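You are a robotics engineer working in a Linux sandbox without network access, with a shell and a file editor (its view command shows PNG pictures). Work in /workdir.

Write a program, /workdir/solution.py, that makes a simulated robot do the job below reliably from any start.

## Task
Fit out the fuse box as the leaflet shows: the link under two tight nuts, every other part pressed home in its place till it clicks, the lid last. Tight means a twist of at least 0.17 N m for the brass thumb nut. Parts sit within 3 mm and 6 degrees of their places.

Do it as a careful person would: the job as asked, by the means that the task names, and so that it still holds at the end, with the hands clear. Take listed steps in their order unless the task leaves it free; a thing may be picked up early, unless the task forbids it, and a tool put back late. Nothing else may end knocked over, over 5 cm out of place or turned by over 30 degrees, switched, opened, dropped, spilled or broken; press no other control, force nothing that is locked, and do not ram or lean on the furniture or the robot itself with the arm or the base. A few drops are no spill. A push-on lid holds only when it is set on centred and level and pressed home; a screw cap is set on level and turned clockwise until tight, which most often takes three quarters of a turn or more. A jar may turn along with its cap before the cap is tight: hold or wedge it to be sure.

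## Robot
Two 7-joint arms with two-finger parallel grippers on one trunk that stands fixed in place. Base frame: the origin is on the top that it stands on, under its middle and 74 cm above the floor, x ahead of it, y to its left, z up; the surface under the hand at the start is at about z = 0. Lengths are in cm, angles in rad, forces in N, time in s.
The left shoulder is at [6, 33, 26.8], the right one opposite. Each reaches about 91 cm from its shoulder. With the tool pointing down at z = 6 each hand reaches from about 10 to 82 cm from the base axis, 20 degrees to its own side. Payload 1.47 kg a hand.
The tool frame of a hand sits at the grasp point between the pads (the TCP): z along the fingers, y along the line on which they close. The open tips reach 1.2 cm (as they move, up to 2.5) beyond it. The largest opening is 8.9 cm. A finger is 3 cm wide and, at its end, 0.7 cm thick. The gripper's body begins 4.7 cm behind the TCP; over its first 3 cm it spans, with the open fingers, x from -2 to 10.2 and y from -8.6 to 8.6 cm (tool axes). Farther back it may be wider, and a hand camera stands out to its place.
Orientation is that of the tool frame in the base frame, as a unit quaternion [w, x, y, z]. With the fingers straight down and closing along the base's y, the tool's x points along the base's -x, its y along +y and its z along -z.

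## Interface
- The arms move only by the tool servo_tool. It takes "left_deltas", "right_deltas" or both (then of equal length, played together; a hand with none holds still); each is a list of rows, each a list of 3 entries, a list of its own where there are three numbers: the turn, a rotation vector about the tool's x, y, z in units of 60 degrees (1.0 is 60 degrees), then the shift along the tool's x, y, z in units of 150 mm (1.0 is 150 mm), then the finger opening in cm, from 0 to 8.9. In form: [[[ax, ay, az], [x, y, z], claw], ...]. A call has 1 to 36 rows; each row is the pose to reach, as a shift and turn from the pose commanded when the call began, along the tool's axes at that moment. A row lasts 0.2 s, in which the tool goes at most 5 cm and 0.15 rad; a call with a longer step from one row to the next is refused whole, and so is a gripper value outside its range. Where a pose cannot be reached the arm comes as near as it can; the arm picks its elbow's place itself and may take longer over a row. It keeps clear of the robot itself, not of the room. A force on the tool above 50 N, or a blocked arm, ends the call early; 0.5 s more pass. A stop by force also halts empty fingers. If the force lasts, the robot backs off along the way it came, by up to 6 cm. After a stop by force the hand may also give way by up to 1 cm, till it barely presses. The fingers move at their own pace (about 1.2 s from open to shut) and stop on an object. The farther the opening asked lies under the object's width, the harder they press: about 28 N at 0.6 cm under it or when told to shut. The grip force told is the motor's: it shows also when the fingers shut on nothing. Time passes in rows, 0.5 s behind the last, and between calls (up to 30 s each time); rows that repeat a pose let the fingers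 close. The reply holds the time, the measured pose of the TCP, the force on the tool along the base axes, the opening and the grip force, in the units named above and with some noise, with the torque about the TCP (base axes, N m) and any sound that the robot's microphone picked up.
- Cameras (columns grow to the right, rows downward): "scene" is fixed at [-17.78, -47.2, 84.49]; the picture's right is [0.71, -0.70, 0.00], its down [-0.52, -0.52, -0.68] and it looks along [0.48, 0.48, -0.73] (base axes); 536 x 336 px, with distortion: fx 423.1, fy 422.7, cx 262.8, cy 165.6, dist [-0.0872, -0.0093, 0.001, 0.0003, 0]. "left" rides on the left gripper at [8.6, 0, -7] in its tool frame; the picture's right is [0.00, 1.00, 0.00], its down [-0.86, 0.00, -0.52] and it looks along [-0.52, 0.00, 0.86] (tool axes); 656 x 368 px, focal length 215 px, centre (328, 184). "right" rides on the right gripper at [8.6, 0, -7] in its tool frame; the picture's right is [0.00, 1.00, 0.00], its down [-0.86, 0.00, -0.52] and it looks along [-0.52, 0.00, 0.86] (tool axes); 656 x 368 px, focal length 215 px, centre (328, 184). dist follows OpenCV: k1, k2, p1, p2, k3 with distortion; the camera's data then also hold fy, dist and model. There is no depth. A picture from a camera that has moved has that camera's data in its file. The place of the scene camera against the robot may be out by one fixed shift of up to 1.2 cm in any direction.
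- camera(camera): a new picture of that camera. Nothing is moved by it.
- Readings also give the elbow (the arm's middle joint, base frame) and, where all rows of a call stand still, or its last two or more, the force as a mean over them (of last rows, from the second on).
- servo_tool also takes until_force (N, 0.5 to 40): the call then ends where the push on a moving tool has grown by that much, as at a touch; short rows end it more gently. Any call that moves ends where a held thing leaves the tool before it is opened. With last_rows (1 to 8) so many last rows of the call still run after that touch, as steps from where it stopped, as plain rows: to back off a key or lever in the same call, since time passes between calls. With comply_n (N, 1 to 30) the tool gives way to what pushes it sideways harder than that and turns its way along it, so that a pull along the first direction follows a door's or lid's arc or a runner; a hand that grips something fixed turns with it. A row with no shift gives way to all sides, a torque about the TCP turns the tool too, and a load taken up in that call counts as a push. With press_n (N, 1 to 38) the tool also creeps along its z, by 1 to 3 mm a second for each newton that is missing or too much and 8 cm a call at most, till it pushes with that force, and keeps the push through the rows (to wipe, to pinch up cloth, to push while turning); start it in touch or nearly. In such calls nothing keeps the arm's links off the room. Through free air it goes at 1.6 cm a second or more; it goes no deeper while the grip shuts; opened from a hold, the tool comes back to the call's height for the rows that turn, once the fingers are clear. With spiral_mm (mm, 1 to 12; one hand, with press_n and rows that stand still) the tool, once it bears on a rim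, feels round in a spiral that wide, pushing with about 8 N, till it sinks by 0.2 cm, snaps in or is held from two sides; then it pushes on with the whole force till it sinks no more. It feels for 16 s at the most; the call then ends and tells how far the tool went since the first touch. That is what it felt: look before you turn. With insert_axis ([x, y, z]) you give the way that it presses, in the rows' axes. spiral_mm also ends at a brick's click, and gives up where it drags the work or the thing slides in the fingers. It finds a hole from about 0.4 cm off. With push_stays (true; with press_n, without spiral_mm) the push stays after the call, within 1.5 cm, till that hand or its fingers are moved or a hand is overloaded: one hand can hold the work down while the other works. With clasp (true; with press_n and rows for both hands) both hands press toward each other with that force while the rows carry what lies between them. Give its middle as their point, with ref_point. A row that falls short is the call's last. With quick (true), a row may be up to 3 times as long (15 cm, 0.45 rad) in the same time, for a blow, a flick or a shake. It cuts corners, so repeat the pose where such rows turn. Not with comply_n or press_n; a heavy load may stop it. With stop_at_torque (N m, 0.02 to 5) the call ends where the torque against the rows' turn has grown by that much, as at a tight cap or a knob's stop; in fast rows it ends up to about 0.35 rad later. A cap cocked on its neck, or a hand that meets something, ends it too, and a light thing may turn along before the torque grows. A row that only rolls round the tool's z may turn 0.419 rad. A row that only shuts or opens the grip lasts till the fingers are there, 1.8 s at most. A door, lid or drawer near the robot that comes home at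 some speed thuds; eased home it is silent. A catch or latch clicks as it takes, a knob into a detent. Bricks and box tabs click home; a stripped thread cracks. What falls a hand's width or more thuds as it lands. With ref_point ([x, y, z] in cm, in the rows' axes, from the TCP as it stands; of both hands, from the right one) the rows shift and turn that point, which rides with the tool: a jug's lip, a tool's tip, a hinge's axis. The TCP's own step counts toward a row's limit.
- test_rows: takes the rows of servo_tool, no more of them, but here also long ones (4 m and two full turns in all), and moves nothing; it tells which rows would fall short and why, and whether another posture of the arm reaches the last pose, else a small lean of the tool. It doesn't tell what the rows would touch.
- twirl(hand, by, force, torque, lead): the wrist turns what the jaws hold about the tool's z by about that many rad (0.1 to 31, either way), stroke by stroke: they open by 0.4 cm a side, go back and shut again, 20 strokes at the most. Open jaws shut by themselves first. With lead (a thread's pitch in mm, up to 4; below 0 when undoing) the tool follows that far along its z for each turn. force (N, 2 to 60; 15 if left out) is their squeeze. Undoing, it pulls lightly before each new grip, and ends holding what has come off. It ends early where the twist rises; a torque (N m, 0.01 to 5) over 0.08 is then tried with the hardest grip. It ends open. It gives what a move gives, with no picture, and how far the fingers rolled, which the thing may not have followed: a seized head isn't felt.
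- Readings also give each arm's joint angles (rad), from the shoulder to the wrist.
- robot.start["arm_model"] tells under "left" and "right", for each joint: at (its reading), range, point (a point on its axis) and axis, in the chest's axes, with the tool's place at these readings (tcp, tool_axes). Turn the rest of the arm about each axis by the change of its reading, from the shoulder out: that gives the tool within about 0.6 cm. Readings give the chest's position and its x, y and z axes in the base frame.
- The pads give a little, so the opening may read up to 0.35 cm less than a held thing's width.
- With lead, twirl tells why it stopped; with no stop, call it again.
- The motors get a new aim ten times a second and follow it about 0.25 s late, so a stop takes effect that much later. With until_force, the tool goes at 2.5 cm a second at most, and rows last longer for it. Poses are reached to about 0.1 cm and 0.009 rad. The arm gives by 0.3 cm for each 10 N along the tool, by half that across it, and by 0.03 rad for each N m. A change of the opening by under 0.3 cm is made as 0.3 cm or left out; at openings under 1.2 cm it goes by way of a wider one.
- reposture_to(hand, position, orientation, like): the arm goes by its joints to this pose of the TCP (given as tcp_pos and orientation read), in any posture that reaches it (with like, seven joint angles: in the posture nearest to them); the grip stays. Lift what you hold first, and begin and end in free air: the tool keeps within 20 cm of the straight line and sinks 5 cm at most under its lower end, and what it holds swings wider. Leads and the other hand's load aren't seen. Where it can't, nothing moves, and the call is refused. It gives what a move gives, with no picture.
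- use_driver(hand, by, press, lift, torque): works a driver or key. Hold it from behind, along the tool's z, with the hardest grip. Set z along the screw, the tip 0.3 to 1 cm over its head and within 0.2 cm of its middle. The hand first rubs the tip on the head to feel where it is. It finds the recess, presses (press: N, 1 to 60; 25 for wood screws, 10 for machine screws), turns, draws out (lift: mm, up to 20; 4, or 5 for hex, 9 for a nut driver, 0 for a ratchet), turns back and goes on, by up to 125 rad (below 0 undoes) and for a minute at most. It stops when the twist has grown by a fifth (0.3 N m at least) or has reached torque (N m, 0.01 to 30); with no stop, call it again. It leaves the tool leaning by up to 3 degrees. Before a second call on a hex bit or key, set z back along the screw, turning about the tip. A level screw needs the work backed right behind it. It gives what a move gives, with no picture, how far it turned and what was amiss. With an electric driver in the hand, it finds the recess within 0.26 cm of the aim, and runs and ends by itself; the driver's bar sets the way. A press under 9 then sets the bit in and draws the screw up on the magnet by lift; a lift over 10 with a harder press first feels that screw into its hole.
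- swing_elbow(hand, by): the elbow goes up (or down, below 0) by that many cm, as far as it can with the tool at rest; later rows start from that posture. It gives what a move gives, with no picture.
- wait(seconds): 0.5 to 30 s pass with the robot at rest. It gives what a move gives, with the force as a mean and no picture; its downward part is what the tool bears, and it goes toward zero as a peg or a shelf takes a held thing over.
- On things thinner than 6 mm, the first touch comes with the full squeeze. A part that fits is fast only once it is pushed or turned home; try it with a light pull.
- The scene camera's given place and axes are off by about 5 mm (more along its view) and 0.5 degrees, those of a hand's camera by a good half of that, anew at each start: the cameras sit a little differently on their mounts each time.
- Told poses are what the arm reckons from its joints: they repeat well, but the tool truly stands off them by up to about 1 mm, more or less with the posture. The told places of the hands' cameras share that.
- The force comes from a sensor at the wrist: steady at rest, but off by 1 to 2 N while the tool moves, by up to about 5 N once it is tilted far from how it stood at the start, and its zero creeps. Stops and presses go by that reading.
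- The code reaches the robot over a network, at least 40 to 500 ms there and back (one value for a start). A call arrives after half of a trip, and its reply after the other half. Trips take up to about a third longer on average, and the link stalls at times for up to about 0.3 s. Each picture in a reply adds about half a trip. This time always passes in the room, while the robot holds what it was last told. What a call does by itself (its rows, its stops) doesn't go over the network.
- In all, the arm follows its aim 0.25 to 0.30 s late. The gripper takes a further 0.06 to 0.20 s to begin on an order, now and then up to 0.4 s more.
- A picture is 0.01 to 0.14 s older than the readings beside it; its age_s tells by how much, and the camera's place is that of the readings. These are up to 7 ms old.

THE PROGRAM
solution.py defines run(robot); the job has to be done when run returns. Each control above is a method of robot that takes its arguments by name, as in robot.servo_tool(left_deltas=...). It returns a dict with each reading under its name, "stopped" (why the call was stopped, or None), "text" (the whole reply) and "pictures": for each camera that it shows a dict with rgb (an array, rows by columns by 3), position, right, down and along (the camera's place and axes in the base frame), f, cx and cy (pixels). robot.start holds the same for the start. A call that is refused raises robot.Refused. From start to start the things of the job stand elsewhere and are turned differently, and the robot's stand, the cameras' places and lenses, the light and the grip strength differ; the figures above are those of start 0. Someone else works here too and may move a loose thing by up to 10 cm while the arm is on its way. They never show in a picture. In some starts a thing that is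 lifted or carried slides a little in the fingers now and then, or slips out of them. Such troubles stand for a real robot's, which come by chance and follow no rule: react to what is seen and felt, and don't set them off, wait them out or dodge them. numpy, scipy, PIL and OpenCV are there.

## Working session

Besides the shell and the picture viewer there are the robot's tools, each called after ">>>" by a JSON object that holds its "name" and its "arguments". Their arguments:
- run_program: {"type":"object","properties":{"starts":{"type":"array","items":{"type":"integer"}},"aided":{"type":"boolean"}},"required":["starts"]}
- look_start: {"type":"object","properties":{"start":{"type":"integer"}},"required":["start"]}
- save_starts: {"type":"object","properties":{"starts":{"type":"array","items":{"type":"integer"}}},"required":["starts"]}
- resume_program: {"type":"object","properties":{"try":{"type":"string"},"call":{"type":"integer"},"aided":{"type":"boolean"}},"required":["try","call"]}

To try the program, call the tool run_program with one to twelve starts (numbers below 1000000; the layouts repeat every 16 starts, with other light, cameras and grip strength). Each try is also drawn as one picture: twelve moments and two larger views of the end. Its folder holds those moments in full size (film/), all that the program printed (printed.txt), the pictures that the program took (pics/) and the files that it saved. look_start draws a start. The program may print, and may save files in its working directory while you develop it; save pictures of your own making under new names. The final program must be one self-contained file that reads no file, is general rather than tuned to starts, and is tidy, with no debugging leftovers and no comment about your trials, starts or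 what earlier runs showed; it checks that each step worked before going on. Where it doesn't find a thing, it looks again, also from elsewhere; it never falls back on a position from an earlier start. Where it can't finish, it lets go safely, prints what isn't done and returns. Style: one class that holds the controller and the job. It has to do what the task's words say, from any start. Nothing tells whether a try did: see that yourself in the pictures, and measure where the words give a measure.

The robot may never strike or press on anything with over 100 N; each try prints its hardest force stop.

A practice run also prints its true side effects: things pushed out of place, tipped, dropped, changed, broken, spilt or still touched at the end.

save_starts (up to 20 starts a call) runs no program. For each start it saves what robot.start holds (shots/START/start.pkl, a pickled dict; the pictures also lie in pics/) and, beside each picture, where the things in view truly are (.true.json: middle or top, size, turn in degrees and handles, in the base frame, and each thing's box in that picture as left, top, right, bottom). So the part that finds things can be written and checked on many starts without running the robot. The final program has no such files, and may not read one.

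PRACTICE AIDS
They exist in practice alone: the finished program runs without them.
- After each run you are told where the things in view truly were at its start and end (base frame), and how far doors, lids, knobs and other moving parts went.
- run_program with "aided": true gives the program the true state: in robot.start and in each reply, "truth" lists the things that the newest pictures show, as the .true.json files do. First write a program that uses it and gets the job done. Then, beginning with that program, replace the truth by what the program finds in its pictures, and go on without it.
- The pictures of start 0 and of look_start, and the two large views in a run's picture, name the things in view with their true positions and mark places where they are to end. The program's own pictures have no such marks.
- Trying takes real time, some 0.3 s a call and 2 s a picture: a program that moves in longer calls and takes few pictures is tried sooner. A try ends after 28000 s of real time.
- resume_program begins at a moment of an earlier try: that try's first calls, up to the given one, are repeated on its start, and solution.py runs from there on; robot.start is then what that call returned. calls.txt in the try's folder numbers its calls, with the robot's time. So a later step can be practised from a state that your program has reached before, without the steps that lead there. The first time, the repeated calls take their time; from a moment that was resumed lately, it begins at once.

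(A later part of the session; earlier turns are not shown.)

```bash
cd /workdir; cat src/a_geom.py src/b_models.py
```

```text
"""Fit out the fuse box with two arms.

Loose parts lie on their sides. One hand picks a part up by its edges and hands it to the
other, which takes it by its top and presses it into its socket. Everything is found by fitting
solid models to pictures of the hand cameras, which are calibrated on the box at the start.

Lengths are in cm. A pose is a 4 x 4 matrix. A part's own frame has its origin in the middle of
its top, z toward its pins and x along its socket's slots.
"""
import contextlib
import functools
import itertools
from types import SimpleNamespace

import cv2
import numpy as np
from scipy.optimize import least_squares
from scipy.spatial.transform import Rotation

HANDS = ("left", "right")
SIDE = {"left": 1.0, "right": -1.0}
OTHER = {"left": "right", "right": "left"}
X, Y, Z = np.eye(3)
WIDE = 8.9


# ---------------------------------------------------------------------------------- poses

def pose(rotation=None, position=None):
    result = np.eye(4)
    if rotation is not None:
        result[:3, :3] = rotation
    if position is not None:
        result[:3, 3] = position
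    return result


def shift(x=0.0, y=0.0, z=0.0):
    return pose(position=(x, y, z))


def turn(axis, degrees):
    return pose(cv2.Rodrigues(np.asarray(axis, float) * np.radians(degrees))[0])


def nudge(change):
    """The pose made of a shift and a rotation vector."""
    return pose(cv2.Rodrigues(np.array(change[3:6], float))[0], change[:3])


def inverse(frame):
    return pose(frame[:3, :3].T, -frame[:3, :3].T @ frame[:3, 3])


def place(frame, points):
    return np.asarray(points, float) @ frame[:3, :3].T + frame[:3, 3]


def unit(vector):
    vector = np.asarray(vector, float)
    return vector / np.maximum(np.linalg.norm(vector, axis=-1, keepdims=True), 1e-9)


def axes(z_axis, x_hint, position=None):
    """The pose with this z whose x is as near to the hint as it can be."""
    z_axis = unit(z_axis)
    y_axis = unit(np.cross(z_axis, x_hint))
    return pose(np.column_stack([np.cross(y_axis, z_axis), y_axis, z_axis]), position)


def rotation_vector(frame):
    return Rotation.from_matrix(frame[:3, :3]).as_rotvec()


def gap(first, second):
    """Distance and angle (degrees) between two poses."""
    cosine = (np.trace(first[:3, :3].T @ second[:3, :3]) - 1) / 2
    return np.linalg.norm(first[:3, 3] - second[:3, 3]), np.degrees(np.arccos(np.clip(cosine, -1, 1)))


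def within(first, second, distance, degrees):
    return max(np.divide(gap(first, second), (distance, degrees))) < 1


def line(start, end, step):
    """Poses at even steps on the straight way from one pose to another, as many as one call takes at most."""
    change = inverse(start) @ end
    change = np.r_[change[:3, 3], rotation_vector(change)]
    count = min(34, int(max(np.linalg.norm(change[:3]) / step, np.linalg.norm(change[3:]) / 0.13)) + 1)
    return [start @ nudge(change * i / count) for i in range(1, count + 1)]


DOWN = turn(Y, 180)
CAMERA = shift(8.6, 0, -7) @ axes((-0.518, 0, 0.855), Y)


def upright(position, yaw=0.0, pitch=0.0):
    """A tool pose with the fingers down; pitch swings them forward, away from the camera."""
    return shift(*position) @ turn(Z, yaw) @ turn(Y, -pitch) @ DOWN


def heading(tool):
    """The yaw with which upright gives a pose like this one."""
    return np.degrees(np.arctan2(-tool[0, 1], tool[1, 1]))


def looking_at(target, distance, yaw, slant):
    """The tool pose whose camera sees the target from that far, slanted from straight above."""
    tool = upright(target, yaw, slant - 31.2)
    return shift(*(-tool[:3, :3] @ (CAMERA[:3, 3] + distance * CAMERA[:3, 2]))) @ tool


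# --------------------------------------------------------------------------------- solids

def prism(outline, z_range, material=None, smooth=False):
    """A convex solid along z over a counterclockwise outline."""
    outline = np.asarray(outline, float)
    sides = np.roll(outline, -1, axis=0) - outline
    normals = unit(np.column_stack([sides[:, 1], -sides[:, 0], np.zeros(len(sides))]))
    offsets = np.r_[(normals[:, :2] * outline).sum(1), -z_range[0], z_range[1]]
    corners = np.vstack([np.column_stack([outline, np.full(len(outline), z)]) for z in z_range])
    return SimpleNamespace(normals=np.vstack([normals, -Z, Z]), offsets=offsets, corners=corners,
                           material=material, smooth=smooth)


def block(x_range, y_range, z_range, material=None):
    (x0, x1), (y0, y1) = sorted(x_range), sorted(y_range)
    return prism([(x0, y0), (x1, y0), (x1, y1), (x0, y1)], sorted(z_range), material)


def slab(width, depth, z_range, material=None, x=0.0, y=0.0):
    return block((x - width / 2, x + width / 2), (y - depth / 2, y + depth / 2), z_range, material)


def rod(radius, z_range, material=None, x=0.0, y=0.0, sides=16):
    angles = np.arange(sides) * 2 * np.pi / sides
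    outline = np.column_stack([x + radius * np.cos(angles), y + radius * np.sin(angles)])
    return prism(outline, z_range, material, smooth=True)


def moved(solids, frame):
    result = []
    for solid in solids:
        normals = solid.normals @ frame[:3, :3].T
        result.append(SimpleNamespace(
            normals=normals, offsets=solid.offsets + normals @ frame[:3, 3],
            corners=place(frame, solid.corners), material=solid.material, smooth=solid.smooth))
    return result


def clearance(points, solids):
    """For each point, a lower bound of its distance to the solids (below 0 inside one)."""
    result = np.full(len(points), 99.0)
    for solid in solids:
        result = np.minimum(result, (points @ solid.normals.T - solid.offsets).max(1))
    return result


def hidden(points, eye, solids):
    """Whether an opaque solid lies between the eye and each point."""
    rays = points - eye
    limit = 1 - 0.03 / np.linalg.norm(rays, axis=1)
    result = np.zeros(len(points), bool)
    for solid in (solid for solid in solids if solid.material != "clear"):
        rate = rays @ solid.normals.T
        rate[np.abs(rate) < 1e-9] = 1e-9
        cut = (solid.offsets - solid.normals @ eye) / rate
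        enter = np.where(rate < 0, cut, 0).max(1)
        leave = np.where(rate > 0, cut, np.inf).min(1)
        result |= (enter < leave) & (enter < limit)
    return result


def spaced(start, end, step):
    """The middles of equal pieces of a line, and the length of one piece."""
    length = np.linalg.norm(end - start)
    count = max(1, round(length / step))
    return start + (end - start) * ((np.arange(count) + 0.5) / count)[:, None], length / count


def face_samples(solid, step):
    """Rows of point, normal and area that cover a prism."""
    count = len(solid.corners) // 2
    low, high = solid.corners[:count], solid.corners[count:]
    rows = []
    for i in range(count):
        spots, width = spaced(low[i], low[(i + 1) % count], step)
        rises, height = spaced(np.zeros(3), high[i] - low[i], step)
        rows += [[*(p + rise), *solid.normals[i], width * height] for p in spots for rise in rises]
    least, size = low.min(0), np.ptp(low, axis=0)
    spots, width = spaced(least, least + X * size[0], step)
    across, depth = spaced(np.zeros(3), Y * size[1], step)
    for point in (p + offset for p in spots for offset in across):
        if (solid.normals[:count] @ point < solid.offsets[:count]).all():
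            rows.append([*point, *-Z, width * depth])
            rows.append([*(point + high[0] - low[0]), *Z, width * depth])
    return np.array(rows)


def edge_samples(solid, step):
    """Rows of point, direction, both faces' normals, length and sharpness along a prism's edges."""
    count = len(solid.corners) // 2
    low, high = solid.corners[:count], solid.corners[count:]
    rows = []
    for i in range(count):
        j = (i + 1) % count
        for start, end, other, sharp in ((low[i], low[j], -Z, True), (high[i], high[j], Z, True),
                                         (low[j], high[j], solid.normals[j], not solid.smooth)):
            spots, length = spaced(start, end, step)
            rows += [[*p, *unit(end - start), *solid.normals[i], *other, length, sharp] for p in spots]
    return np.array(rows)


def shape(solids, step=0.4, **properties):
    """A model of a thing: its solids, with samples of their outer faces and edges."""
    faces, edges, materials = [], [], []
    for solid in solids:
        others = [other for other in solids if other is not solid]
        rows = face_samples(solid, step)
        faces.append(rows[clearance(rows[:, :3], others) > 0.01])
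        rows = edge_samples(solid, step)
        alike = [other for other in others if other.material == solid.material]
        edges.append(rows[(clearance(rows[:, :3], alike) > 0.02) & (clearance(rows[:, :3], others) > -0.005)])
        materials += [solid.material] * len(faces[-1])
    corners = np.vstack([solid.corners for solid in solids])
    low, high = corners.min(0), corners.max(0)
    return SimpleNamespace(solids=solids, faces=np.vstack(faces), edges=np.vstack(edges), materials=materials,
                           corners=corners, middle=(low + high) / 2, size=high - low,
                           hull=block(*zip(low, high)), **properties)


# ------------------------------------------------------------------------------ the robot

def tip_reach(opening):
    """How far the fingertips reach beyond the TCP; they swing on links."""
    return np.sqrt(5.5 ** 2 - (opening / 2 - 0.9) ** 2) - 3.0


def finger_solids(opening):
    inner, tip = opening / 2, tip_reach(opening)
    pieces = ((1.5, 0.0, 0.7, 0.0, 5.2), (0.65, 0.7, 1.3, 0.9, 4.2), (1.5, 0.4, 1.9, 3.9, 6.0),
              (1.0, 1.2, 3.5, 5.0, 8.0))
    return [block((-half, half), (side * (inner + y0), side * (inner + y1)), (tip - z0, tip - z1), "black")
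            for side in (-1, 1) for half, y0, y1, z0, z1 in pieces]


def hand_solids(opening):
    return finger_solids(opening) + [slab(4.0, 7.0, (-7.7, -4.7)), slab(7.0, 11.0, (-15.0, -7.7)),
                                     slab(3.6, 3.6, (-10.2, -6.2), x=9.3)]


@functools.cache
def hand_spheres(opening):
    """Rows of centre and radius that cover a hand, finely at the fingertips."""
    inner, tip = opening / 2, tip_reach(opening)
    rows = []
    for side in (-1, 1):
        rows += [(x, side * (inner + y), tip - z, 0.0) for x in np.linspace(-1.5, 1.5, 7) for y in (0, 0.35, 0.7)
                 for z in (0, 0.45, 0.9, 1.5, 2.2, 3.0)]
        rows += [(x, side * (inner + 1.3), tip - z, 0.0) for x in (-0.65, 0, 0.65) for z in (0.9, 1.5, 2.2, 3.0)]
        rows += [(x, side * (inner + 1.1), tip - 4.6, 0.8) for x in (-0.8, 0.8)]
        rows += [(0, side * (inner + 2.6), tip - 6.1, 1.1), (0, side * (inner / 2 + 5), -6.8, 1.8),
                 (0, side * 1.5, -6.7, 2.1), (0, side * 2.0, -10.5, 3.9), (0, side * 5.0, -16.5, 2.0)]
    rows += [(9.2, 0, -8.0, 2.4), (6.5, 0, -10.8, 1.3), (-5.2, 0, -10.5, 2.4),
             (0, 0, -15, 4.3), (0, 0, -20, 4.5), (0, 0, -25, 5.0)]
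    return np.array(rows)


def body_spheres(opening):
    """The spheres of a hand without its fingertips."""
    spheres = hand_spheres(round(opening, 1))
    return spheres[spheres[:, 3] > 0]


def arm_chain(model, chest):
    """An arm's joints in the base frame."""
    low, high = np.array(model["range"]).T
    joint_axes = unit(model["axis"])
    return SimpleNamespace(
        at=np.array(model["at"]), low=low + 0.08, high=high - 0.08, axes=joint_axes,
        points=np.array(model["point"]) + chest, cross=np.cross(np.eye(3), joint_axes[:, None]),
        tool=axes(model["tool_axes"][2], model["tool_axes"][0], np.array(model["tcp"]) + chest))


def forward(chain, angles):
    """The tool's pose, and each joint's point and axis."""
    change = (angles - chain.at)[:, None, None]
    turns = np.eye(3) + np.sin(change) * chain.cross + (1 - np.cos(change)) * chain.cross @ chain.cross
    rotation, position = np.eye(3), np.zeros(3)
    points, joint_axes = np.empty((7, 3)), np.empty((7, 3))
    for i in range(7):
        points[i], joint_axes[i] = rotation @ chain.points[i] + position, rotation @ chain.axes[i]
        rotation = rotation @ turns[i]
        position = points[i] - rotation @ chain.points[i]
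    return pose(rotation, position) @ chain.tool, points, joint_axes


def converge(chain, target, angles, low, high):
    """Damped least squares toward the target with the elbow kept up; the angles and what is left."""
    for _ in range(40):
        tool, points, joint_axes = forward(chain, angles)
        error = np.r_[(target[:3, 3] - tool[:3, 3]) / 30, rotation_vector(target @ inverse(tool))]
        jacobian = np.vstack([np.cross(joint_axes, tool[:3, 3] - points).T / 30, joint_axes.T])
        free = np.ones(7)
        for _ in range(2):
            active = jacobian * free
            solver = active.T @ np.linalg.inv(active @ active.T + 3e-4 * np.eye(6))
            wish = -0.5 * angles * (np.arange(7) == 2) * free
            step = solver @ (error - active @ wish) + wish
            free = free * ~(((angles >= high) & (step > 0)) | ((angles <= low) & (step < 0)))
        angles = np.clip(angles + step * min(1.0, 0.5 / max(np.abs(step).max(), 1e-9)), low, high)
        if np.abs(step).max() < 3e-3:
            break
    return angles, np.linalg.norm(error)


def posture(chain, side, target):
    """Joint angles with the elbow up that reach the target, or None."""
    wrist = place(target, (0, 0, -22)) - chain.points[0]
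    angles = np.array([-side * np.arctan2(wrist[1], wrist[0]), 0.0, 0.0, 1.9, 0.0, 1.2, 0.0])
    roll = forward(chain, angles)[0][:3, :3].T @ target[:3, 0]
    angles[6] = side * -np.arctan2(roll[1], roll[0])
    endless = np.r_[np.zeros(6), 9.0]
    angles, _ = converge(chain, target, angles, chain.low - endless, chain.high + endless)
    angles[6] = (angles[6] + np.pi) % (2 * np.pi) - np.pi
    margin = np.r_[np.zeros(6), 0.1]
    angles, error = converge(chain, target, angles, chain.low + margin, chain.high - margin)
    return angles if error < 4e-3 else None


def strain(angles):
    """How cramped a posture is: 0 unless the arm leans far back, folds up or twists its elbow aside."""
    return np.maximum(0, [-0.8 - angles[1], angles[3] - 2.95, abs(angles[2]) - 0.3]) @ (4, 10, 2)


def arm_spheres(chain, angles):
    """Spheres over the upper arm, and spheres over the forearm and wrist."""
    _, points, _ = forward(chain, angles)
    upper = [(*(points[1] + share * (points[3] - points[1])), 7.5) for share in (0, 0.33, 0.66, 1)]
    fore = [(*(points[3] + share * (points[4] - points[3])), 7.0) for share in (0.25, 0.5, 0.75, 1)]
    return np.array(upper), np.array(fore)


def sphere_gap(first, second):
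    distances = np.linalg.norm(first[:, None, :3] - second[None, :, :3], axis=2)
    return (distances - first[:, None, 3] - second[None, :, 3]).min()


def carried(frame, spheres):
    return np.column_stack([place(frame, spheres[:, :3]), spheres[:, 3]])


def room_left(spheres, solids):
    """The least distance of the spheres from the solids."""
    return (clearance(spheres[:, :3], solids) - spheres[:, 3]).min()


ROBOT_SOLIDS = [rod(5.2, (0, 11)), slab(14.0, 5.0, (7, 12), x=-1.5), slab(14.0, 5.0, (10, 80), x=-5.0)] + [
    solid for y in (-33, 33)
    for solid in (rod(6.6, (0, 1.5), x=6, y=y), rod(5.0, (0, 18), x=6, y=y), slab(8, 6, (0, 6), x=-1, y=y))]


# ------------------------------------------------------------------- the box and its parts

FLOOR = 3.53
FUSE_SOCKETS = [(x, 8.8 - 2.4 * i) for x in (0.3, -4.5) for i in range(6)]
RELAY_SOCKETS = [(4.7, 8.0 - 4.0 * i) for i in range(5)]
STUDS = [(0.42, -7.38), (-4.58, -7.38)]
SLOTS = np.array([(x, y, FLOOR, 1.3) for x, y in FUSE_SOCKETS]
                 + [(x, y + side, FLOOR, 1.1) for x, y in RELAY_SOCKETS for side in (-0.8, 0.8)])
BOX_SOLIDS = [slab(18.0, 24.9, (0, 0.8), "plate"), slab(14.8, 21.1, (0, 2.45), "black"),
              slab(13.8, 20.0, (0, 3.5), "black"), block((-6.3, 6.5), (-4.1, 9.8), (0, 4.1), "black"),
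              block((2.9, 6.5), (-9.8, 9.8), (0, 4.1), "black")] + [
    solid for x, y in STUDS for solid in (rod(0.85, (0, 4.6), "black", x, y), rod(0.3, (0, 6.15), "gold", x, y))]
BOX_MARKINGS = ([slab(2 * half + 0.3, 0.7, (3.4, FLOOR), None, x, y) for x, y, _, half in SLOTS]
                + [slab(1.3, 7.0, (0.7, 0.82), None, x=-8.2)]
                + [rod(0.45, (0.7, 0.9), None, x, y) for x in (-8.1, 8.1) for y in (-11.5, 11.5)])
TABLE = block((-50, 150), (-150, 150), (-5, 0))
WALL = block((39.5, 60), (-150, 150), (0, 150))

# Hue (degrees), saturation and brightness against the lit table, each with its spread.
COLOURS = {
    "table": (240, 110, 0.02, 0.035, 0.85, 0.26),
    "white": (240, 110, 0.03, 0.035, 0.95, 0.32),
    "silver": (240, 110, 0.04, 0.05, 0.98, 0.42),
    "black": (240, 110, 0.08, 0.10, 0.25, 0.38),
    "grey": (218, 12, 0.11, 0.04, 0.50, 0.18),
    "clear": (227, 15, 0.055, 0.025, 0.95, 0.18),
    "cream": (48, 8, 0.12, 0.05, 0.92, 0.26),
    "plate": (24, 8, 0.28, 0.12, 0.39, 0.30),
    "gold": (45, 3, 0.50, 0.13, 0.88, 0.42),
    "copper": (21, 3, 0.45, 0.08, 0.85, 0.32),
    "brown": (20, 4, 0.45, 0.13, 0.48, 0.28),
    "purple": (266, 6, 0.49, 0.10, 0.70, 0.28),
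    "red": (2, 3, 0.71, 0.12, 0.68, 0.30),
    "orange": (25, 3, 0.80, 0.11, 0.85, 0.22),
    "yellow": (48, 3, 0.82, 0.10, 0.92, 0.20),
    "green": (139, 6, 0.58, 0.11, 0.58, 0.22),
    "blue": (221, 5, 0.70, 0.11, 0.76, 0.22),
}


def part(solids, marks, grip, depth, rolls=(0,), step=0.4):
    """A part whose first solid is its body; set in, it is held along the axis grip, that deep from its top."""
    return shape(solids, step, marks=marks, grip=grip, depth=depth, rolls=rolls, round=solids[0].smooth)


def blades(start, material):
    return [slab(0.8, 0.1, (start, start + 1.24), material, x=x) for x in (-0.8, 0.8)]


def pins(start):
    return [slab(0.64, 0.1, (start, start + 1.12), "gold", x, y) for x in (-0.65, 0.65) for y in (-0.8, 0.8)]


SHAPES = {
    **{f"{colour} fuse": part([slab(2.84, 0.86, (0, 2.14), colour)] + blades(2.14, "silver"), (colour,), Y, 0.9)
       for colour in ("red", "orange", "yellow", "green", "blue")},
    **{f"{colour} relay": part([slab(2.75, 2.75, (0, 2.55), colour)] + pins(2.55), (colour, "gold"), X, 1.1, (0, 90))
       for colour in ("brown", "white", "black", "purple")},
    "flasher": part([rod(1.4, (0, 2.45), "silver"), rod(1.42, (2.45, 2.85), "black")] + pins(2.85),
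                    ("silver", "gold"), X, 1.2, (0, 45, 90, 135)),
    "puller": part([slab(1.5, 0.8, (0, 2.13), "white"), slab(2.85, 0.9, (2.13, 2.83), "white")] + blades(2.83, "white"),
                   ("white",), Y, 1.3),
    "link": part([slab(2.1, 1.7, (0, 1.38), "red"), slab(4.0, 1.35, (1.38, 1.58), "copper")]
                 + [rod(0.96, (1.37, 1.59), "copper", x) for x in (-2.5, 2.5)]
                 + [rod(0.35, (1.35, 1.61), None, x) for x in (-2.5, 2.5)], ("copper",), Y, 1.2),
    "nut": part([rod(1.12, (0, 1.46), "gold"), rod(0.3, (-0.01, 1.47))], ("gold",), Y, 0.9, step=0.3),
    "lid": part([slab(1.44, 5.9, (0, 1.7), "grey"), slab(14.25, 20.6, (1.7, 6.6), "clear")], ("grey",), X, 1.45, step=0.6),
}
PALE = ("white relay", "flasher", "puller")
STANDING = ("link", "nut", "lid")


def step(kind, x, y, base):
    """A part's place: its kind, and its pose in the box's frame when its body rests at that height."""
    model = SHAPES[kind]
    length = model.size[2] if kind in STANDING else max(
        solid.corners[:, 2].max() for solid in model.solids if np.ptp(solid.corners[:, 1]) > 0.5)
    return SimpleNamespace(kind=kind, seat=shift(x, y, base + length) @ DOWN)


def row(kinds, sockets):
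    return [step(kind, *socket, 3.62) for kind, socket in zip(kinds, sockets) if kind]


# The leaflet's steps in their order; each row of sockets runs from left to right.
LEAFLET_STEPS = [
    [step("link", *np.mean(STUDS, axis=0), 4.6)],
    [step("nut", *stud, 4.9) for stud in STUDS],
    row(("brown relay", "white relay", "flasher", "black relay", "purple relay"), RELAY_SOCKETS),
    row(("red fuse", "yellow fuse", "green fuse", "blue fuse", "orange fuse", "puller"), FUSE_SOCKETS[:6]),
    row(("green fuse", "orange fuse", None, "yellow fuse", "red fuse", "blue fuse"), FUSE_SOCKETS[6:]),
    [step("lid", 0.0, 0.0, 2.45)],
]


def rack_shape(width, depth, places, sides, length, kinds):
    """A rack with the places at which parts of some kinds may stand in its slots."""
    return shape([slab(width, depth, (0, 1.65), "cream")]
                 + [slab(length, 0.3, (-0.01, 1.0), None, x, y + side) for x, y in places for side in sides],
                 0.7, places=places, kinds=kinds)


# What stands about the box: each shape with its usual pose in the box's frame.
RACKS = [(rack_shape(10.0, 16.8, list(itertools.product((-2.5, 2.5), np.arange(-7, 7.1, 2.8))), (0,), 2.6,
                     ("fuse", "puller")), shift(-4.1, -27.0, 1.65) @ DOWN),
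         (rack_shape(4.4, 23.0, [(0, 4.6 * i) for i in range(-2, 3)], (-0.8, 0.8), 2.2, ("relay", "flasher")),
          shift(8.9, -28.5, 1.65) @ DOWN)]
LEAFLET = (shape([slab(18.0, 42.2, (0, 0.05), "white", x=-9.5), slab(6.9, 9.6, (-0.02, 0.04), "black", -5.0, -13.4)], 1.0),
           shift(18.6, 0, 0) @ turn(Y, -59.5) @ DOWN)
LEAFLET_STAND = block((-32, 0), (-21.4, 21.4), (-0.1, 14))
```

```bash
cd /workdir; cat src/c_views.py src/d_grasp.py
```

```text
# -------------------------------------------------------------------------------- pictures

def project(view, points):
    """Pixel columns and rows of points; points behind the camera fall far outside."""
    local = (np.asarray(points, float) - view.frame[:3, 3]) @ view.frame[:3, :3]
    depth = local[..., 2:]
    return np.where(depth > 0.5, local[..., :2] / np.maximum(depth, 0.5) * view.focal + view.centre, -999.0)


def on_level(view, pixels, height):
    """Where the rays of pixels meet a level plane."""
    flat = (np.asarray(pixels, float) - view.centre) / view.focal
    rays = np.concatenate([flat, np.ones_like(flat[..., :1])], -1) @ view.frame[:3, :3].T
    eye = view.frame[:3, 3]
    return eye + rays * ((height - eye[2]) / np.minimum(rays[..., 2:], -1e-3))


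def lookup(image, pixels):
    """The image at a grid of pixels, interpolated; 0 outside."""
    return cv2.remap(image, pixels.astype(np.float32), None, cv2.INTER_LINEAR)


def paint(canvas, view, solids, value, grow=0):
    for solid in solids:
        local = place(inverse(view.frame), solid.corners)
        if local[:, 2].max() < 1:
            continue
        front, back = local[local[:, 2] >= 1], local[local[:, 2] < 1]
        share = (front[:, None, 2:] - 1) / (front[:, None, 2:] - back[None, :, 2:])
        local = np.vstack([front, (front[:, None] + share * (back[None] - front[:, None])).reshape(-1, 3)])
        pixels = local[:, :2] / local[:, 2:] * view.focal + view.centre
        hull = cv2.convexHull(np.round(pixels * 4).astype(np.int32))
        cv2.fillConvexPoly(canvas, hull, value, shift=2)
        if grow:
            cv2.polylines(canvas, [hull], True, value, 2 * grow, shift=2)


def make_view(picture, hand, tool, opening):
    """A picture with its told place; the mask `open` leaves out the hand that carries the camera."""
    told = axes(picture["along"], picture["right"], picture["position"])
    view = SimpleNamespace(rgb=picture["rgb"], hand=hand, tool=tool, opening=opening, told=told, frame=told,
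                           focal=picture["f"], centre=np.array([picture["cx"], picture["cy"]]) - 0.5, maps={})
    view.open = np.ones(view.rgb.shape[:2], np.float32)
    paint(view.open, view, moved(hand_solids(opening)[:-1], tool), 0.0, grow=9)
    return view


def table_colour(views):
    """The colour of the bare, lit table as these pictures show it."""
    colours = []
    for view in views:
        rows, columns = np.nonzero(view.open[::6, ::6])
        spots = on_level(view, np.column_stack([columns, rows]) * 6, 0.0)
        near = (np.abs(spots[:, 0] - 30) < 20) & (np.abs(spots[:, 1]) < 45)
        colours.append(cv2.blur(view.rgb, (3, 3))[::6, ::6][rows[near], columns[near]])
    colours = np.vstack(colours).astype(float)
    brightness = colours.sum(1)
    low, high = np.percentile(brightness, (50, 85))
    return np.median(colours[(brightness >= low) & (brightness <= high)], axis=0).astype(np.float32)


def level_grid(frame, half_x, half_y, step):
    """Points on the x-y plane of a frame, with x along the rows."""
    xs, ys = (np.arange(-round(half / step), round(half / step) + 1) * step for half in (half_x, half_y))
    grid = np.stack(np.broadcast_arrays(xs[:, None], ys[None, :], 0.0), -1)
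    return place(frame, grid)


def mosaic(views, grid, feature):
    """The mean over the views of a feature image, at the points of a grid."""
    total, count = 0.0, 1e-3
    for view in views:
        pixels = project(view, grid)
        total = total + lookup(feature(view) * view.open, pixels)
        count = count + lookup(view.open, pixels)
    return (total / count).astype(np.float32)


def slot_distance(points, half_length):
    """How far points lie outside the gold frame of a slot at the origin."""
    return np.maximum(np.abs(points[..., 0]) - half_length, np.abs(points[..., 1]) - 0.2)


def correlate(image, pattern, noise):
    """Normalised correlation that stays low where the image is flatter than the noise."""
    pattern = (pattern - pattern.mean()).astype(np.float32)
    flat = np.full_like(pattern, 1 / pattern.size)
    mean, square = (cv2.matchTemplate(power, flat, cv2.TM_CCORR) for power in (image, image ** 2))
    spread = np.sqrt(np.maximum(square - mean ** 2, 0) + noise ** 2)
    return cv2.matchTemplate(image, pattern, cv2.TM_CCORR) / (spread * pattern.std() * pattern.size)


def locate_box(views):
    """The rough pose of the box, from its gold slots on a dark ground; None if it isn't seen."""
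    def dark(view):
        return (cv2.blur(view.tone[..., 2], (7, 7)) < 0.5).astype(np.float32)

    def gold(view):
        return np.clip(view.tone[..., :2].mean(2) - view.tone[..., 2], 0, 0.25) * dark(view)

    step = 0.2
    grid = level_grid(shift(38, 0, FLOOR), 32, 60, step)
    darkness, glint = (cv2.GaussianBlur(mosaic(views, grid, feature), (0, 0), 1.0) for feature in (dark, gold))
    best = (0.85, None)
    for yaw in np.arange(-30, 30.1, 1.5):
        local = level_grid(turn(Z, -yaw), 12, 15, step)
        bars = np.min([slot_distance(local - slot[:3], slot[3]) for slot in SLOTS], axis=0)
        plate = (np.abs(local[..., 0]) < 8.2) & (np.abs(local[..., 1]) < 11.4)
        match = (correlate(glint, cv2.GaussianBlur((bars < 0.1).astype(np.float32), (0, 0), 1.5), 0.005)
                 + correlate(darkness, plate.astype(float), 0.1))
        row, column = np.unravel_index(match.argmax(), match.shape)
        if match.max() > best[0]:
            x, y, _ = grid[row + plate.shape[0] // 2, column + plate.shape[1] // 2]
            best = (match.max(), shift(x, y) @ turn(Z, yaw))
    return best[1]


def measure_slots(view, box, reach):
    """The slots that the view shows clearly within reach of their expected places, and their pixels."""
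    step = 0.04
    image = np.sqrt(view.rgb[..., :2].astype(np.float32).sum(2))
    matches = []
    for slot in SLOTS:
        pattern = np.exp(-(slot_distance(level_grid(np.eye(4), 1.6, 0.52, step), slot[3]) / 0.12) ** 2)
        grid = level_grid(box @ shift(*slot[:3]), 1.6 + reach, 0.52 + reach, step)
        matches.append(correlate(lookup(image, project(view, grid)), pattern, 0.1))
    offsets = level_grid(np.eye(4), reach, reach, step)
    common = offsets.reshape(-1, 3)[cv2.GaussianBlur(np.sum(np.maximum(matches, 0), axis=0), (0, 0), 2).argmax()]
    near = np.abs(offsets - common).max(2) < 0.35
    found, pixels = [], []
    for slot, match in zip(SLOTS, matches):
        peak = np.max(match * near)
        if peak > 0.55:
            weights = np.maximum(match - 0.9 * peak, 0) * near
            offset = np.tensordot(weights, offsets, 2) / weights.sum()
            found.append(slot[:3])
            pixels.append(project(view, place(box, slot[:3] + offset)))
    return np.reshape(found, (-1, 3)), np.reshape(pixels, (-1, 2))


def solve_mounts(views, sightings, box):
    """The box's pose, and for each hand its camera's error and the bias of its told place."""
    spread = np.r_[np.tile([0.3, 0.3, 0.5, 0.007, 0.007, 0.007, 0.06, 0.06, 0.06], 2), 2, 2, 0.05, 0.1,
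                   np.tile([0.025, 0.025, 0.02, 0.0007, 0.0007, 0.0007], len(views))]

    def unpack(scaled):
        values = scaled * spread
        mounts = {hand: nudge(values[9 * i:9 * i + 6]) for i, hand in enumerate(HANDS)}
        biases = {hand: shift(*values[9 * i + 6:9 * i + 9]) for i, hand in enumerate(HANDS)}
        return box @ nudge([*values[18:21], 0, 0, values[21]]), mounts, biases, values[22:].reshape(-1, 6)

    def misses(scaled):
        frame, mounts, biases, wobbles = unpack(scaled)
        rows = [scaled]
        for view, (slots, pixels), wobble in zip(views, sightings, wobbles):
            view.frame = biases[view.hand] @ view.told @ mounts[view.hand] @ nudge(wobble)
            rows.append((project(view, place(frame, slots)) - pixels).ravel() / 0.4)
        return np.concatenate(rows)

    solution = least_squares(misses, np.zeros(len(spread)), loss="soft_l1", max_nfev=25).x
    miss = np.median(np.abs(misses(solution)[len(spread):])) * 0.4
    return (*unpack(solution)[:3], miss)


# -------------------------------------------------------------------------------- grasping

PAD = 1.5
NUT = 2.24
SWING = 34.0


def hold_width(model):
    return np.ptp(model.solids[0].corners @ model.grip)


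def top_grip(model, spin=0.0, pitch=0.0):
    """The tool's pose in a part's frame when it holds the part by its top to set it in."""
    along = np.cross(model.grip, Z)
    corner = -np.sign(pitch) * np.array([min(PAD, np.ptp(model.solids[0].corners @ along) / 2), PAD])
    return (turn(Z, spin) @ axes(Z, along) @ shift(corner[0], 0, model.depth) @ turn(Y, pitch)
            @ shift(-corner[1], 0, -tip_reach(hold_width(model))))


def spins(model):
    """The turns about its own axis with which a part may be held, the best first."""
    return sorted(range(0, 360, 15 if model.round else 180), key=lambda spin: abs((spin + 90) % 180 - 90))


def hand_room(tool, openings, solids):
    """The room that a hand leaves to the table and the solids."""
    spheres = carried(tool, np.vstack([hand_spheres(round(opening, 1)) for opening in openings]))
    return min(room_left(spheres, solids), (spheres[:, 2] - spheres[:, 3]).min())


def taking_spins(model, giver, width):
    """The top grips with which a second hand may take a part that the first holds so (in the part's frame)."""
    if giver[2, 0] < 0.5:
        return []
    solids = moved(hand_solids(width + 1.2), giver)
    result = []
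    for spin in spins(model):
        taker = top_grip(model, spin)
        if 0.15 < abs(taker[:3, 1] @ giver[:3, 1]) < 0.98:
            continue
        spheres = carried(taker, hand_spheres(round(hold_width(model) + 1.2, 1)))
        fingertips = spheres[:, 3] == 0
        if (room_left(spheres[fingertips], moved(finger_solids(width), giver)) > 0.1
                and room_left(spheres[~fingertips], solids) > 0.5 and taker[:3, 0] @ giver[:3, 2] > -0.5):
            result.append(spin)
    return result


def closing_axes(thing):
    """Lines (in the part's frame) along which the jaws may close on it, each with a cost."""
    up = thing.pose[2, :3]
    if thing.kind == "link":
        lines = [(Y, 0.0), (Z, 2.0)]
    elif not thing.shape.round:
        lines = [(X, 0.0), (Y, 0.0), (Z, 2.0)]
    elif abs(up[2]) < 0.7:
        lines = [(unit(np.cross(up, Z)), 0.0), (Z, 2.0)]
    else:
        lines = [(turn(Z, angle)[:3, 0], 0.0) for angle in range(0, 180, 30)]
    return [(jaw, cost) for jaw, cost in lines if abs(jaw @ up) < 0.6]


def side_grips(thing):
    """Tool poses in the part's frame that pinch its body, each with the width held and a cost."""
    model, up = thing.shape, thing.pose[2, :3]
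    for jaw, cost in closing_axes(thing):
        body, second = (solid.corners for solid in model.solids[:2])
        body = second if np.ptp(second @ jaw) > np.ptp(body @ jaw) + 0.3 else body
        low, high = body.min(0), body.max(0)
        size = np.array([0.8, 0.8, high[2] - low[2]]) if model.round else high - low
        cloud = (low + high) / 2 + size * np.array(list(itertools.product(np.linspace(-0.45, 0.45, 8), repeat=3)))
        ends = (body if abs(jaw @ model.grip) > 0.9 and thing.kind == "link" else model.corners) @ jaw
        width, area = np.ptp(ends), size.prod() / np.abs(jaw @ np.diag(size)).max()
        centre = (low + high) / 2
        centre = centre + jaw * ((ends.max() + ends.min()) / 2 - centre @ jaw)
        down = unit(jaw * (jaw @ up) - up)
        for sign, pitch, offset in itertools.product((1, -1), (0, 12, -12, 24, -24, 36, -36), np.arange(-2, 2.1, 0.25)):
            base = axes(down, np.cross(sign * jaw, down), centre) @ turn(Y, pitch) @ shift(offset, 0, 0)
            local = place(inverse(base), cloud)
            depths = local[np.abs(local[:, 0]) < PAD, 2]
            if len(depths):
                yield base, depths, area / len(cloud), width, cost + abs(pitch) / 20


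def grasps(thing, solids):
    """All the ways to take a thing, cheapest first."""
    model, result = thing.shape, []
    span = np.linalg.norm(model.size) / 2
    close = [solid for solid in solids if clearance(thing.middle[None], [solid])[0] < span + 9]

    def consider(grip, width, cost, use, slacks):
        tool = thing.pose @ grip
        for slack in slacks:
            if width + slack <= WIDE and hand_room(tool, (width, width + slack), close) > 0.09:
                spare = hand_room(tool @ shift(z=-0.4), (width, width + slack), close)
                cost += 6 * max(0.0, 0.45 - spare) + 1.5 * max(0.0, 1.2 - slack)
                result.append(SimpleNamespace(tool=tool, grip=grip, width=width, opening=width + slack, use=use, cost=cost))
                return True
        return False

    if thing.pose[2, 2] < -0.8:
        pitches = (0, 12, -12, 24, -24) if thing.kind in ("link", "lid") else (0,)
        for spin, pitch in itertools.product(spins(model), pitches):
            cost = abs(pitch) / 10 + (thing.kind == "flasher") * abs(np.sin(np.radians(spin)))
            consider(top_grip(model, spin, pitch), hold_width(model), cost, "set",
                     (2.4 if thing.kind == "lid" else 1.2, 0.6))
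    if thing.kind != "lid":
        for base, depths, piece, width, cost in side_grips(thing):
            tips = place(thing.pose @ base, [(x, y, 0) for x in (-PAD, PAD) for y in (-width / 2 - 1.3, width / 2 + 1.3)])
            deepest = min(depths.max() + 0.5, (tips[:, 2].min() - 0.12) / -(thing.pose @ base)[2, 2])
            for depth in deepest - np.array([0, 0.15, 0.3, 0.5, 0.8, 1.2]):
                area, grip = piece * (depths < depth).sum(), base @ shift(z=depth - tip_reach(width))
                if area < 0.42:
                    break
                if hand_room(thing.pose @ grip, (width,), close) > 0.09:
                    use = "pass" if thing.kind not in STANDING and taking_spins(model, grip, width) else "move"
                    share = (depths < depth).sum() / 512
                    consider(grip, width, cost + 2 * (1 - share) + 3 * max(0.0, 0.8 - area) + 6 * (use == "move"), use, (1.2, 0.6))
                    break
    return sorted(result, key=lambda grasp: grasp.cost)


def nearest_hand(spot):
    """The hand on a spot's side, unless the spot is too near to that arm's base."""
    hand = "left" if spot[1] > 0 else "right"
    return hand if np.hypot(spot[0] - 6, abs(spot[1]) - 33) > 17 else OTHER[hand]
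```

```bash
cd /workdir; cat src/d_fit.py
```

```text
# ------------------------------------------------------------------ fitting models to pictures

LEVELS = 48
EDGE_WAYS = 6
EDGE_WEIGHT = 5.0
DOUBT = 0.05


def first(row):
    return row[0]


def colour_table():
    """For each material, how likely it is at each colour bin."""
    level = ((np.arange(LEVELS, dtype=np.float32) + 0.5) / LEVELS) ** 2 * 2.2
    tones = np.stack(np.meshgrid(level, level, level, indexing="ij"), -1).reshape(-1, 1, 3)
    hue, saturation, value = cv2.cvtColor(tones, cv2.COLOR_RGB2HSV).reshape(-1, 3).T
    density = {}
    for name, (h, dh, s, ds, v, dv) in COLOURS.items():
        hue_spread = np.minimum(np.hypot(dh, 1.2 / (saturation * np.sqrt(value) + 1e-3)), 110)
        misses = (((hue - h + 180) % 360 - 180) / hue_spread) ** 2 + ((saturation - s) / ds) ** 2 + (np.log(value / v) / dv) ** 2
        density[name] = (1 + misses / 8) ** -5.5 / (hue_spread * ds * dv)
    total = sum(density.values()) + 0.004
    density["any"] = np.max(list(density.values()), axis=0) + 0.002
    return {name: (row / total).astype(np.float32) for name, row in density.items()}


LIKELIHOOD = colour_table()


def likely(view, material):
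    """For each pixel, how likely it shows that material."""
    if "bins" not in view.maps:
        smooth = cv2.GaussianBlur(view.tone, (0, 0), 0.6)
        steps = np.minimum(np.sqrt(smooth / 2.2) * LEVELS, LEVELS - 1).astype(np.int32)
        view.maps["bins"] = steps @ np.array([LEVELS ** 2, LEVELS, 1], np.int32)
    return LIKELIHOOD[material][view.maps["bins"]]


def edge_maps(view):
    """How much of a sharp edge each pixel shows, for each direction across the edge."""
    if "edges" not in view.maps:
        image = cv2.GaussianBlur(np.sqrt(view.tone + 0.02), (0, 0), 0.7)
        across, down = (cv2.Sobel(image, cv2.CV_32F, dx, 1 - dx, scale=1 / 8) for dx in (1, 0))
        maps = []
        for angle in np.arange(EDGE_WAYS) * np.pi / EDGE_WAYS:
            slope = np.sqrt(((across * float(np.cos(angle)) + down * float(np.sin(angle))) ** 2).mean(2))
            strength = np.log1p(slope / 0.012)
            maps.append((strength - cv2.GaussianBlur(strength, (0, 0), 3.0)) * view.open * 0.4)
        view.maps["edges"] = maps
    return view.maps["edges"]


def explained(view, known):
    """For each pixel, how likely it shows the table or the known solids."""
    total, covered = np.zeros_like(view.open), np.zeros_like(view.open)
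    for material in {solid.material for solid in known}:
        mask = np.zeros_like(view.open)
        paint(mask, view, [solid for solid in known if solid.material == material], 1.0, grow=2)
        total += mask * (likely(view, material) if material else 1.0)
        covered = np.maximum(covered, mask)
    return np.minimum(total + (1 - cv2.erode(covered, np.ones((9, 9)))) * likely(view, "table"), 1)


def support(view, material, ground):
    """For each pixel, the log odds of the material against what is known to be there."""
    return np.log((likely(view, material) + DOUBT) / (ground + DOUBT)) * view.open


class Fitter:
    """Scores poses of one shape by the colours and edges that some views show around a spot."""

    def __init__(self, model, views, known, spot, grounds=None):
        self.model, self.views = model, views
        self.names = names = sorted({name for name in model.materials if name})
        self.layers = np.array([names.index(name) + EDGE_WAYS if name else -1 for name in model.materials])
        grounds = grounds or [explained(view, known) for view in views]
        self.stacks = [np.vstack(edge_maps(view) + [support(view, name, ground) for name in names])
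                       for view, ground in zip(views, grounds)]
        reach = np.linalg.norm(model.size) / 2 + 1.5
        sight_lines = [np.linspace(spot, view.frame[:3, 3], 16) for view in views]
        self.screens = [[solid for solid in known if clearance(ray, [solid]).min() < reach] for ray in sight_lines]
        self.rng = np.random.default_rng(0)

    def samples(self, frame):
        """For each view, the model's points that it sees, with their layers and weights."""
        model, result = self.model, []
        faces, edges = model.faces, model.edges
        for view, screens in zip(self.views, self.screens):
            eye = place(inverse(frame), view.frame[:3, 3])
            face_weights = faces[:, 6] * (unit(eye - faces[:, :3]) * faces[:, 3:6]).sum(1) * (self.layers >= 0)
            rays = unit(eye - edges[:, :3])
            facing = ((rays * edges[:, 6:9]).sum(1) > 0) * 1 + ((rays * edges[:, 9:12]).sum(1) > 0)
            across = np.cross(rays, edges[:, 3:6]) @ frame[:3, :3].T @ view.frame[:3, :3]
            edge_weights = (EDGE_WEIGHT * edges[:, 12] * np.linalg.norm(across, axis=1)
                            * ((facing == 1) + 0.6 * (facing == 2) * edges[:, 13]))
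            ways = np.round(np.arctan2(across[:, 1], across[:, 0]) / np.pi * EDGE_WAYS).astype(int) % EDGE_WAYS
            weights = np.r_[face_weights, edge_weights]
            keep = weights > 1e-3
            points, layers, weights = np.vstack([faces[:, :3], edges[:, :3]])[keep], np.r_[self.layers, ways][keep], weights[keep]
            world = place(frame, points)
            keep = ~hidden(points, eye, model.solids) & ~hidden(world, view.frame[:3, 3], screens)
            result.append((world[keep], layers[keep], weights[keep] * min(1.2, 17 / np.linalg.norm(eye))))
        return result

    def scores(self, samples, motions):
        """The score of the samples after each of a stack of rigid motions."""
        total = np.zeros(len(motions))
        for view, stack, (points, layers, weights) in zip(self.views, self.stacks, samples):
            if len(points):
                height = len(view.open)
                frames = (inverse(view.frame) @ motions).astype(np.float32)
                local = frames[:, :3, :3] @ points.T.astype(np.float32) + frames[:, :3, 3:]
                scale = np.float32(view.focal) / np.maximum(local[:, 2], 0.5)
                columns, rows = (local[:, i] * scale + np.float32(view.centre[i]) for i in (0, 1))
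                columns[(rows < 0) | (rows > height - 1)] = -9
                rows += (layers * height).astype(np.float32)
                total += cv2.remap(stack, columns, rows, cv2.INTER_LINEAR) @ weights
        return total

    def score(self, frame):
        return self.scores(self.samples(frame), np.eye(4)[None])[0]

    def merits(self, frame):
        """How well the views bear out a pose: the mean strength of its edges, and its share of right colours."""
        edges, length, agreed, area = 0.0, 0.0, 0.0, 0.0
        for view, stack, (points, layers, weights) in zip(self.views, self.stacks, self.samples(frame)):
            if len(points):
                pixels = project(view, points)[None]
                weights = weights * lookup(view.open, pixels)[0]
                on_edge = layers < EDGE_WAYS
                edges += (weights * on_edge) @ lookup(stack, pixels + np.outer(layers, (0, len(view.open))))[0]
                length += weights @ on_edge
                area += weights @ ~on_edge
                for i, name in enumerate(self.names):
                    fits = np.minimum(3 * likely(view, name) / likely(view, "any"), 1)
                    agreed += (weights * (layers == EDGE_WAYS + i)) @ lookup(fits, pixels)[0]
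        return edges / max(length, 30), agreed / max(area, 2)

    def motions(self, frame, changes):
        """Shifts and turns about the model's middle, as a stack of poses."""
        middle = place(frame, self.model.middle)
        result = np.tile(np.eye(4), (len(changes), 1, 1))
        result[:, :3, :3] = Rotation.from_rotvec(changes[:, 3:]).as_matrix()
        result[:, :3, 3] = middle - result[:, :3, :3] @ middle + changes[:, :3]
        return result

    def scan(self, frame, shifts):
        """The best of some shifts of a pose, with its score."""
        motions = self.motions(frame, np.column_stack([shifts, np.zeros_like(shifts)]))
        scores = self.scores(self.samples(frame), motions)
        return scores.max(), motions[scores.argmax()] @ frame

    def refine(self, frame, freedom, rounds=2):
        """Climb to the best pose nearby; the rows of freedom are the steps (shift and turn) to explore."""
        freedom = np.array(freedom, float)
        for _ in range(rounds):
            samples = self.samples(frame)
            mean, spread = np.zeros(len(freedom)), np.eye(len(freedom))
            for _ in range(6):
                tries = self.rng.multivariate_normal(mean, spread, 16 * len(freedom), method="cholesky")
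                scores = self.scores(samples, self.motions(frame, tries @ freedom))
                best = tries[np.argsort(-scores)[:len(tries) // 6]]
                spread = 0.7 * (best - mean).T @ (best - mean) / len(best) + 0.2 * spread
                mean = best.mean(0)
            frame = self.motions(frame, (mean @ freedom)[None])[0] @ frame
            freedom = freedom * 0.45
        return self.score(frame), frame

    def sweep(self, frame, reach, yaws, step=0.5):
        """The best pose of a thing that stands on the table, within reach (along x and y) of a guess."""
        shifts = level_grid(np.eye(4), *reach, step).reshape(-1, 3)
        turns = self.motions(frame, np.outer(np.radians(yaws), np.eye(6)[5]))
        found = sorted((self.scan(motion @ frame, shifts) for motion in turns), key=first, reverse=True)
        freedom = np.diag([step, step, 0, 0, 0, 2 * step / self.model.size.max()])[[0, 1, 5]]
        return max((self.refine(frame, freedom, 3) for _, frame in found[:3]), key=first)

    def search(self, spot, reach=0.9, keep=5):
        """The best pose about a spot among all the ways in which the thing may rest."""
        steps = np.arange(-reach, reach + 0.01, 0.3)
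        shifts = np.array(list(itertools.product(steps, steps, (-0.5, 0, 0.5, 1.0))))
        found = [self.scan(shift(*spot) @ rest @ shift(*-self.model.middle), shifts) for rest in rests(self.model)]
        found = [self.refine(frame, FREE, 2) for _, frame in sorted(found, key=first, reverse=True)[:keep]]
        return max((self.refine(frame, FREE, 3) for _, frame in sorted(found, key=first, reverse=True)[:2]), key=first)


def rests(model):
    """Turns of a thing that lies, stands, or stands on its head."""
    lying = [turn(Z, yaw) @ turn(Y, 90) @ turn(Z, 90 + roll) for roll in model.rolls for yaw in range(0, 360, 20)]
    return lying + [turn(Z, yaw) @ way for way in (DOWN, np.eye(4)) for yaw in range(0, 180, 20)]


FREE = np.diag([0.25, 0.25, 0.25, 0.14, 0.14, 0.14])
ON_TABLE = FREE[[0, 1, 5]]


class Thing:
    """A part at a pose, with how well the pictures bore that out."""

    def __init__(self, kind, frame, merit=1.0):
        self.kind, self.shape, self.pose, self.merit = kind, SHAPES[kind], frame, merit

    @property
    def middle(self):
        return place(self.pose, self.shape.middle)


class Held(Thing):
    """A part in a hand, posed in the tool's frame; use tells what the grip is good for: set, pass or move."""

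    def __init__(self, kind, frame, width, use):
        super().__init__(kind, frame)
        self.width, self.use, self.setbacks = width, use, 0


def sees(view, spot, solids):
    return lookup(view.open, project(view, spot)[None, None])[0, 0] > 0.5 and not hidden(spot[None], view.frame[:3, 3], solids)[0]


def nearest_views(views, spot, solids, count):
    """Indices of the views that show a spot best."""
    def cost(i):
        local = place(inverse(views[i].frame), spot)
        return np.linalg.norm(local) * (1 + np.abs(local[:2]).max() / max(local[2], 1) / 3)

    return sorted((i for i, view in enumerate(views) if sees(view, spot, solids)), key=cost)[:count]


def surface(grid, solids):
    """The grid, raised onto the low things that stand on the table."""
    flat = grid.reshape(-1, 3).copy()
    for solid in solids:
        top = solid.corners[:, 2].max()
        if top < 6.55:
            inside = clearance(flat * (1, 1, 0) + (0, 0, top - 0.02), [solid]) < 0
            flat[inside, 2] = np.maximum(flat[inside, 2], top)
    return flat.reshape(grid.shape)


def peaks(image, count):
    """Indices of the strongest blobs of about a part's size."""
    image = cv2.GaussianBlur(image, (0, 0), 2.0) - cv2.GaussianBlur(image, (0, 0), 8.0)
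    rows, columns = np.nonzero((image >= cv2.dilate(image, np.ones((9, 9)))) & (image > 0.03))
    return [(rows[i], columns[i]) for i in np.argsort(-image[rows, columns])[:count]]


def levelled(model, frame):
    """The nearest pose in which a thing rests flat on the table."""
    up = frame[2, :3]
    if model.round and abs(up[2]) < 0.7:
        face, depth = unit(up * (1, 1, 0)), model.size[0] / 2
    else:
        axis = np.abs(up).argmax()
        face, depth = np.eye(3)[axis] * np.sign(up[axis]), model.size[axis] / 2
    normal, middle = frame[:3, :3] @ face, place(frame, model.middle)
    righting = turn(unit(np.cross(normal, Z)), np.degrees(np.arccos(min(normal[2], 1))))
    return shift(middle[0], middle[1], depth) @ righting @ pose(frame[:3, :3]) @ shift(*-model.middle)


def settle(fitter, frame):
    """The pose made level if the thing seems to rest flat on the table, else as it is."""
    model = fitter.model
    level = levelled(model, frame)
    distance, angle = gap(level @ shift(*model.middle), frame @ shift(*model.middle))
    if distance > 0.3 or angle > 11:
        return frame
    freedom = [*ON_TABLE, *([np.r_[0, 0, 0, level[:3, 2] * 0.2]] if model.round else [])]
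    score, level = fitter.refine(level, np.array(freedom) * 0.5)
    return level if score > 0.88 * fitter.score(frame) else frame


def examine(kind, views, known, spot, grounds=None, reach=0.9, guesses=()):
    """The thing of that kind as the views show it about a spot."""
    fitter = Fitter(SHAPES[kind], views, known, spot, grounds)
    if kind == "lid":
        found = [fitter.sweep(shift(spot[0], spot[1], fitter.model.size[2]) @ DOWN, (2, 2), range(0, 180, 6))]
    else:
        found = [fitter.search(spot, reach)]
    found += [fitter.refine(guess, FREE * scale, 3) for guess in guesses for scale in (0.3, 0.7)]
    frame = settle(fitter, max(found, key=first)[1])
    return Thing(kind, frame, np.prod(fitter.merits(frame)))


def examine_rack(kind, rack, views, known):
    """The things of that kind that may stand in a rack's slots, by what the views show."""
    model, result = SHAPES[kind], []
    for x, y in rack.shape.places:
        frame = rack.pose @ shift(x, y, 1.05 - model.size[2])
        spot = place(frame, model.middle)
        chosen = [views[i] for i in nearest_views(views, spot, known, 4)]
        if len(chosen) > 1:
            fitter = Fitter(model, chosen, known, spot)
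            _, frame = fitter.refine(frame, np.diag([0.2, 0.15, 0.1, 0, 0, 0.04])[[0, 1, 2, 5]])
            result.append(Thing(kind, frame, np.prod(fitter.merits(frame))))
    return result


def solids_of(things):
    return [solid for thing in things for solid in moved(thing.shape.solids, thing.pose)]


def detect(views, known, racks, wanted, grid, mistakes):
    """The wanted things (a list of kinds) that the views show over a grid on the table."""
    found, wanted = [], list(wanted)
    ground_grid = surface(grid, known) + 0.9 * Z
    for attempt in range(4):
        solids = known + solids_of(found)
        grounds = [explained(view, solids) for view in views]
        candidates = []
        for kind in sorted(set(wanted) - set(() if attempt else PALE)):
            spots = grid + 6 * Z if kind == "lid" else ground_grid
            clues = {id(view): sum(np.maximum(support(view, mark, ground), 0) for mark in SHAPES[kind].marks)
                     for view, ground in zip(views, grounds)}
            for index in peaks(mosaic(views, spots, lambda view: clues[id(view)]), wanted.count(kind) + attempt + 1):
                chosen = nearest_views(views, spots[index], known, 4)
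                if len(chosen) > 1:
                    candidates.append(examine(kind, [views[i] for i in chosen], solids, spots[index],
                                              [grounds[i] for i in chosen], 1.5 if kind in PALE else 0.9))
            for rack in racks if attempt == 1 else ():
                candidates += examine_rack(kind, rack, views, solids) if kind.endswith(rack.shape.kinds) else []
        count = len(found)
        for thing in sorted(candidates, key=lambda thing: -thing.merit):
            if thing.kind in wanted and thing.merit > 0.1 and all(
                    np.linalg.norm(thing.middle - other.middle) > 1.6
                    for other in found + [other for other in mistakes if other.kind == thing.kind]):
                found.append(thing)
                wanted.remove(thing.kind)
        if not wanted or attempt and len(found) == count:
            break
    return found


def locate_fixture(model, guess, views, known, reach):
    """The pose of a rack or the leaflet, which stand near their usual places."""
    points = place(guess, model.edges[:, :3])
    shown = [lookup(view.open, project(view, points)[None])[0] @ (1 / np.linalg.norm(points - view.frame[:3, 3], axis=1))
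             for view in views]
    fitter = Fitter(model, [views[i] for i in np.argsort(shown)[-5:]], known, place(guess, model.middle))
    return fitter.sweep(guess, reach, range(-15, 16, 3), 0.7)[1]
```

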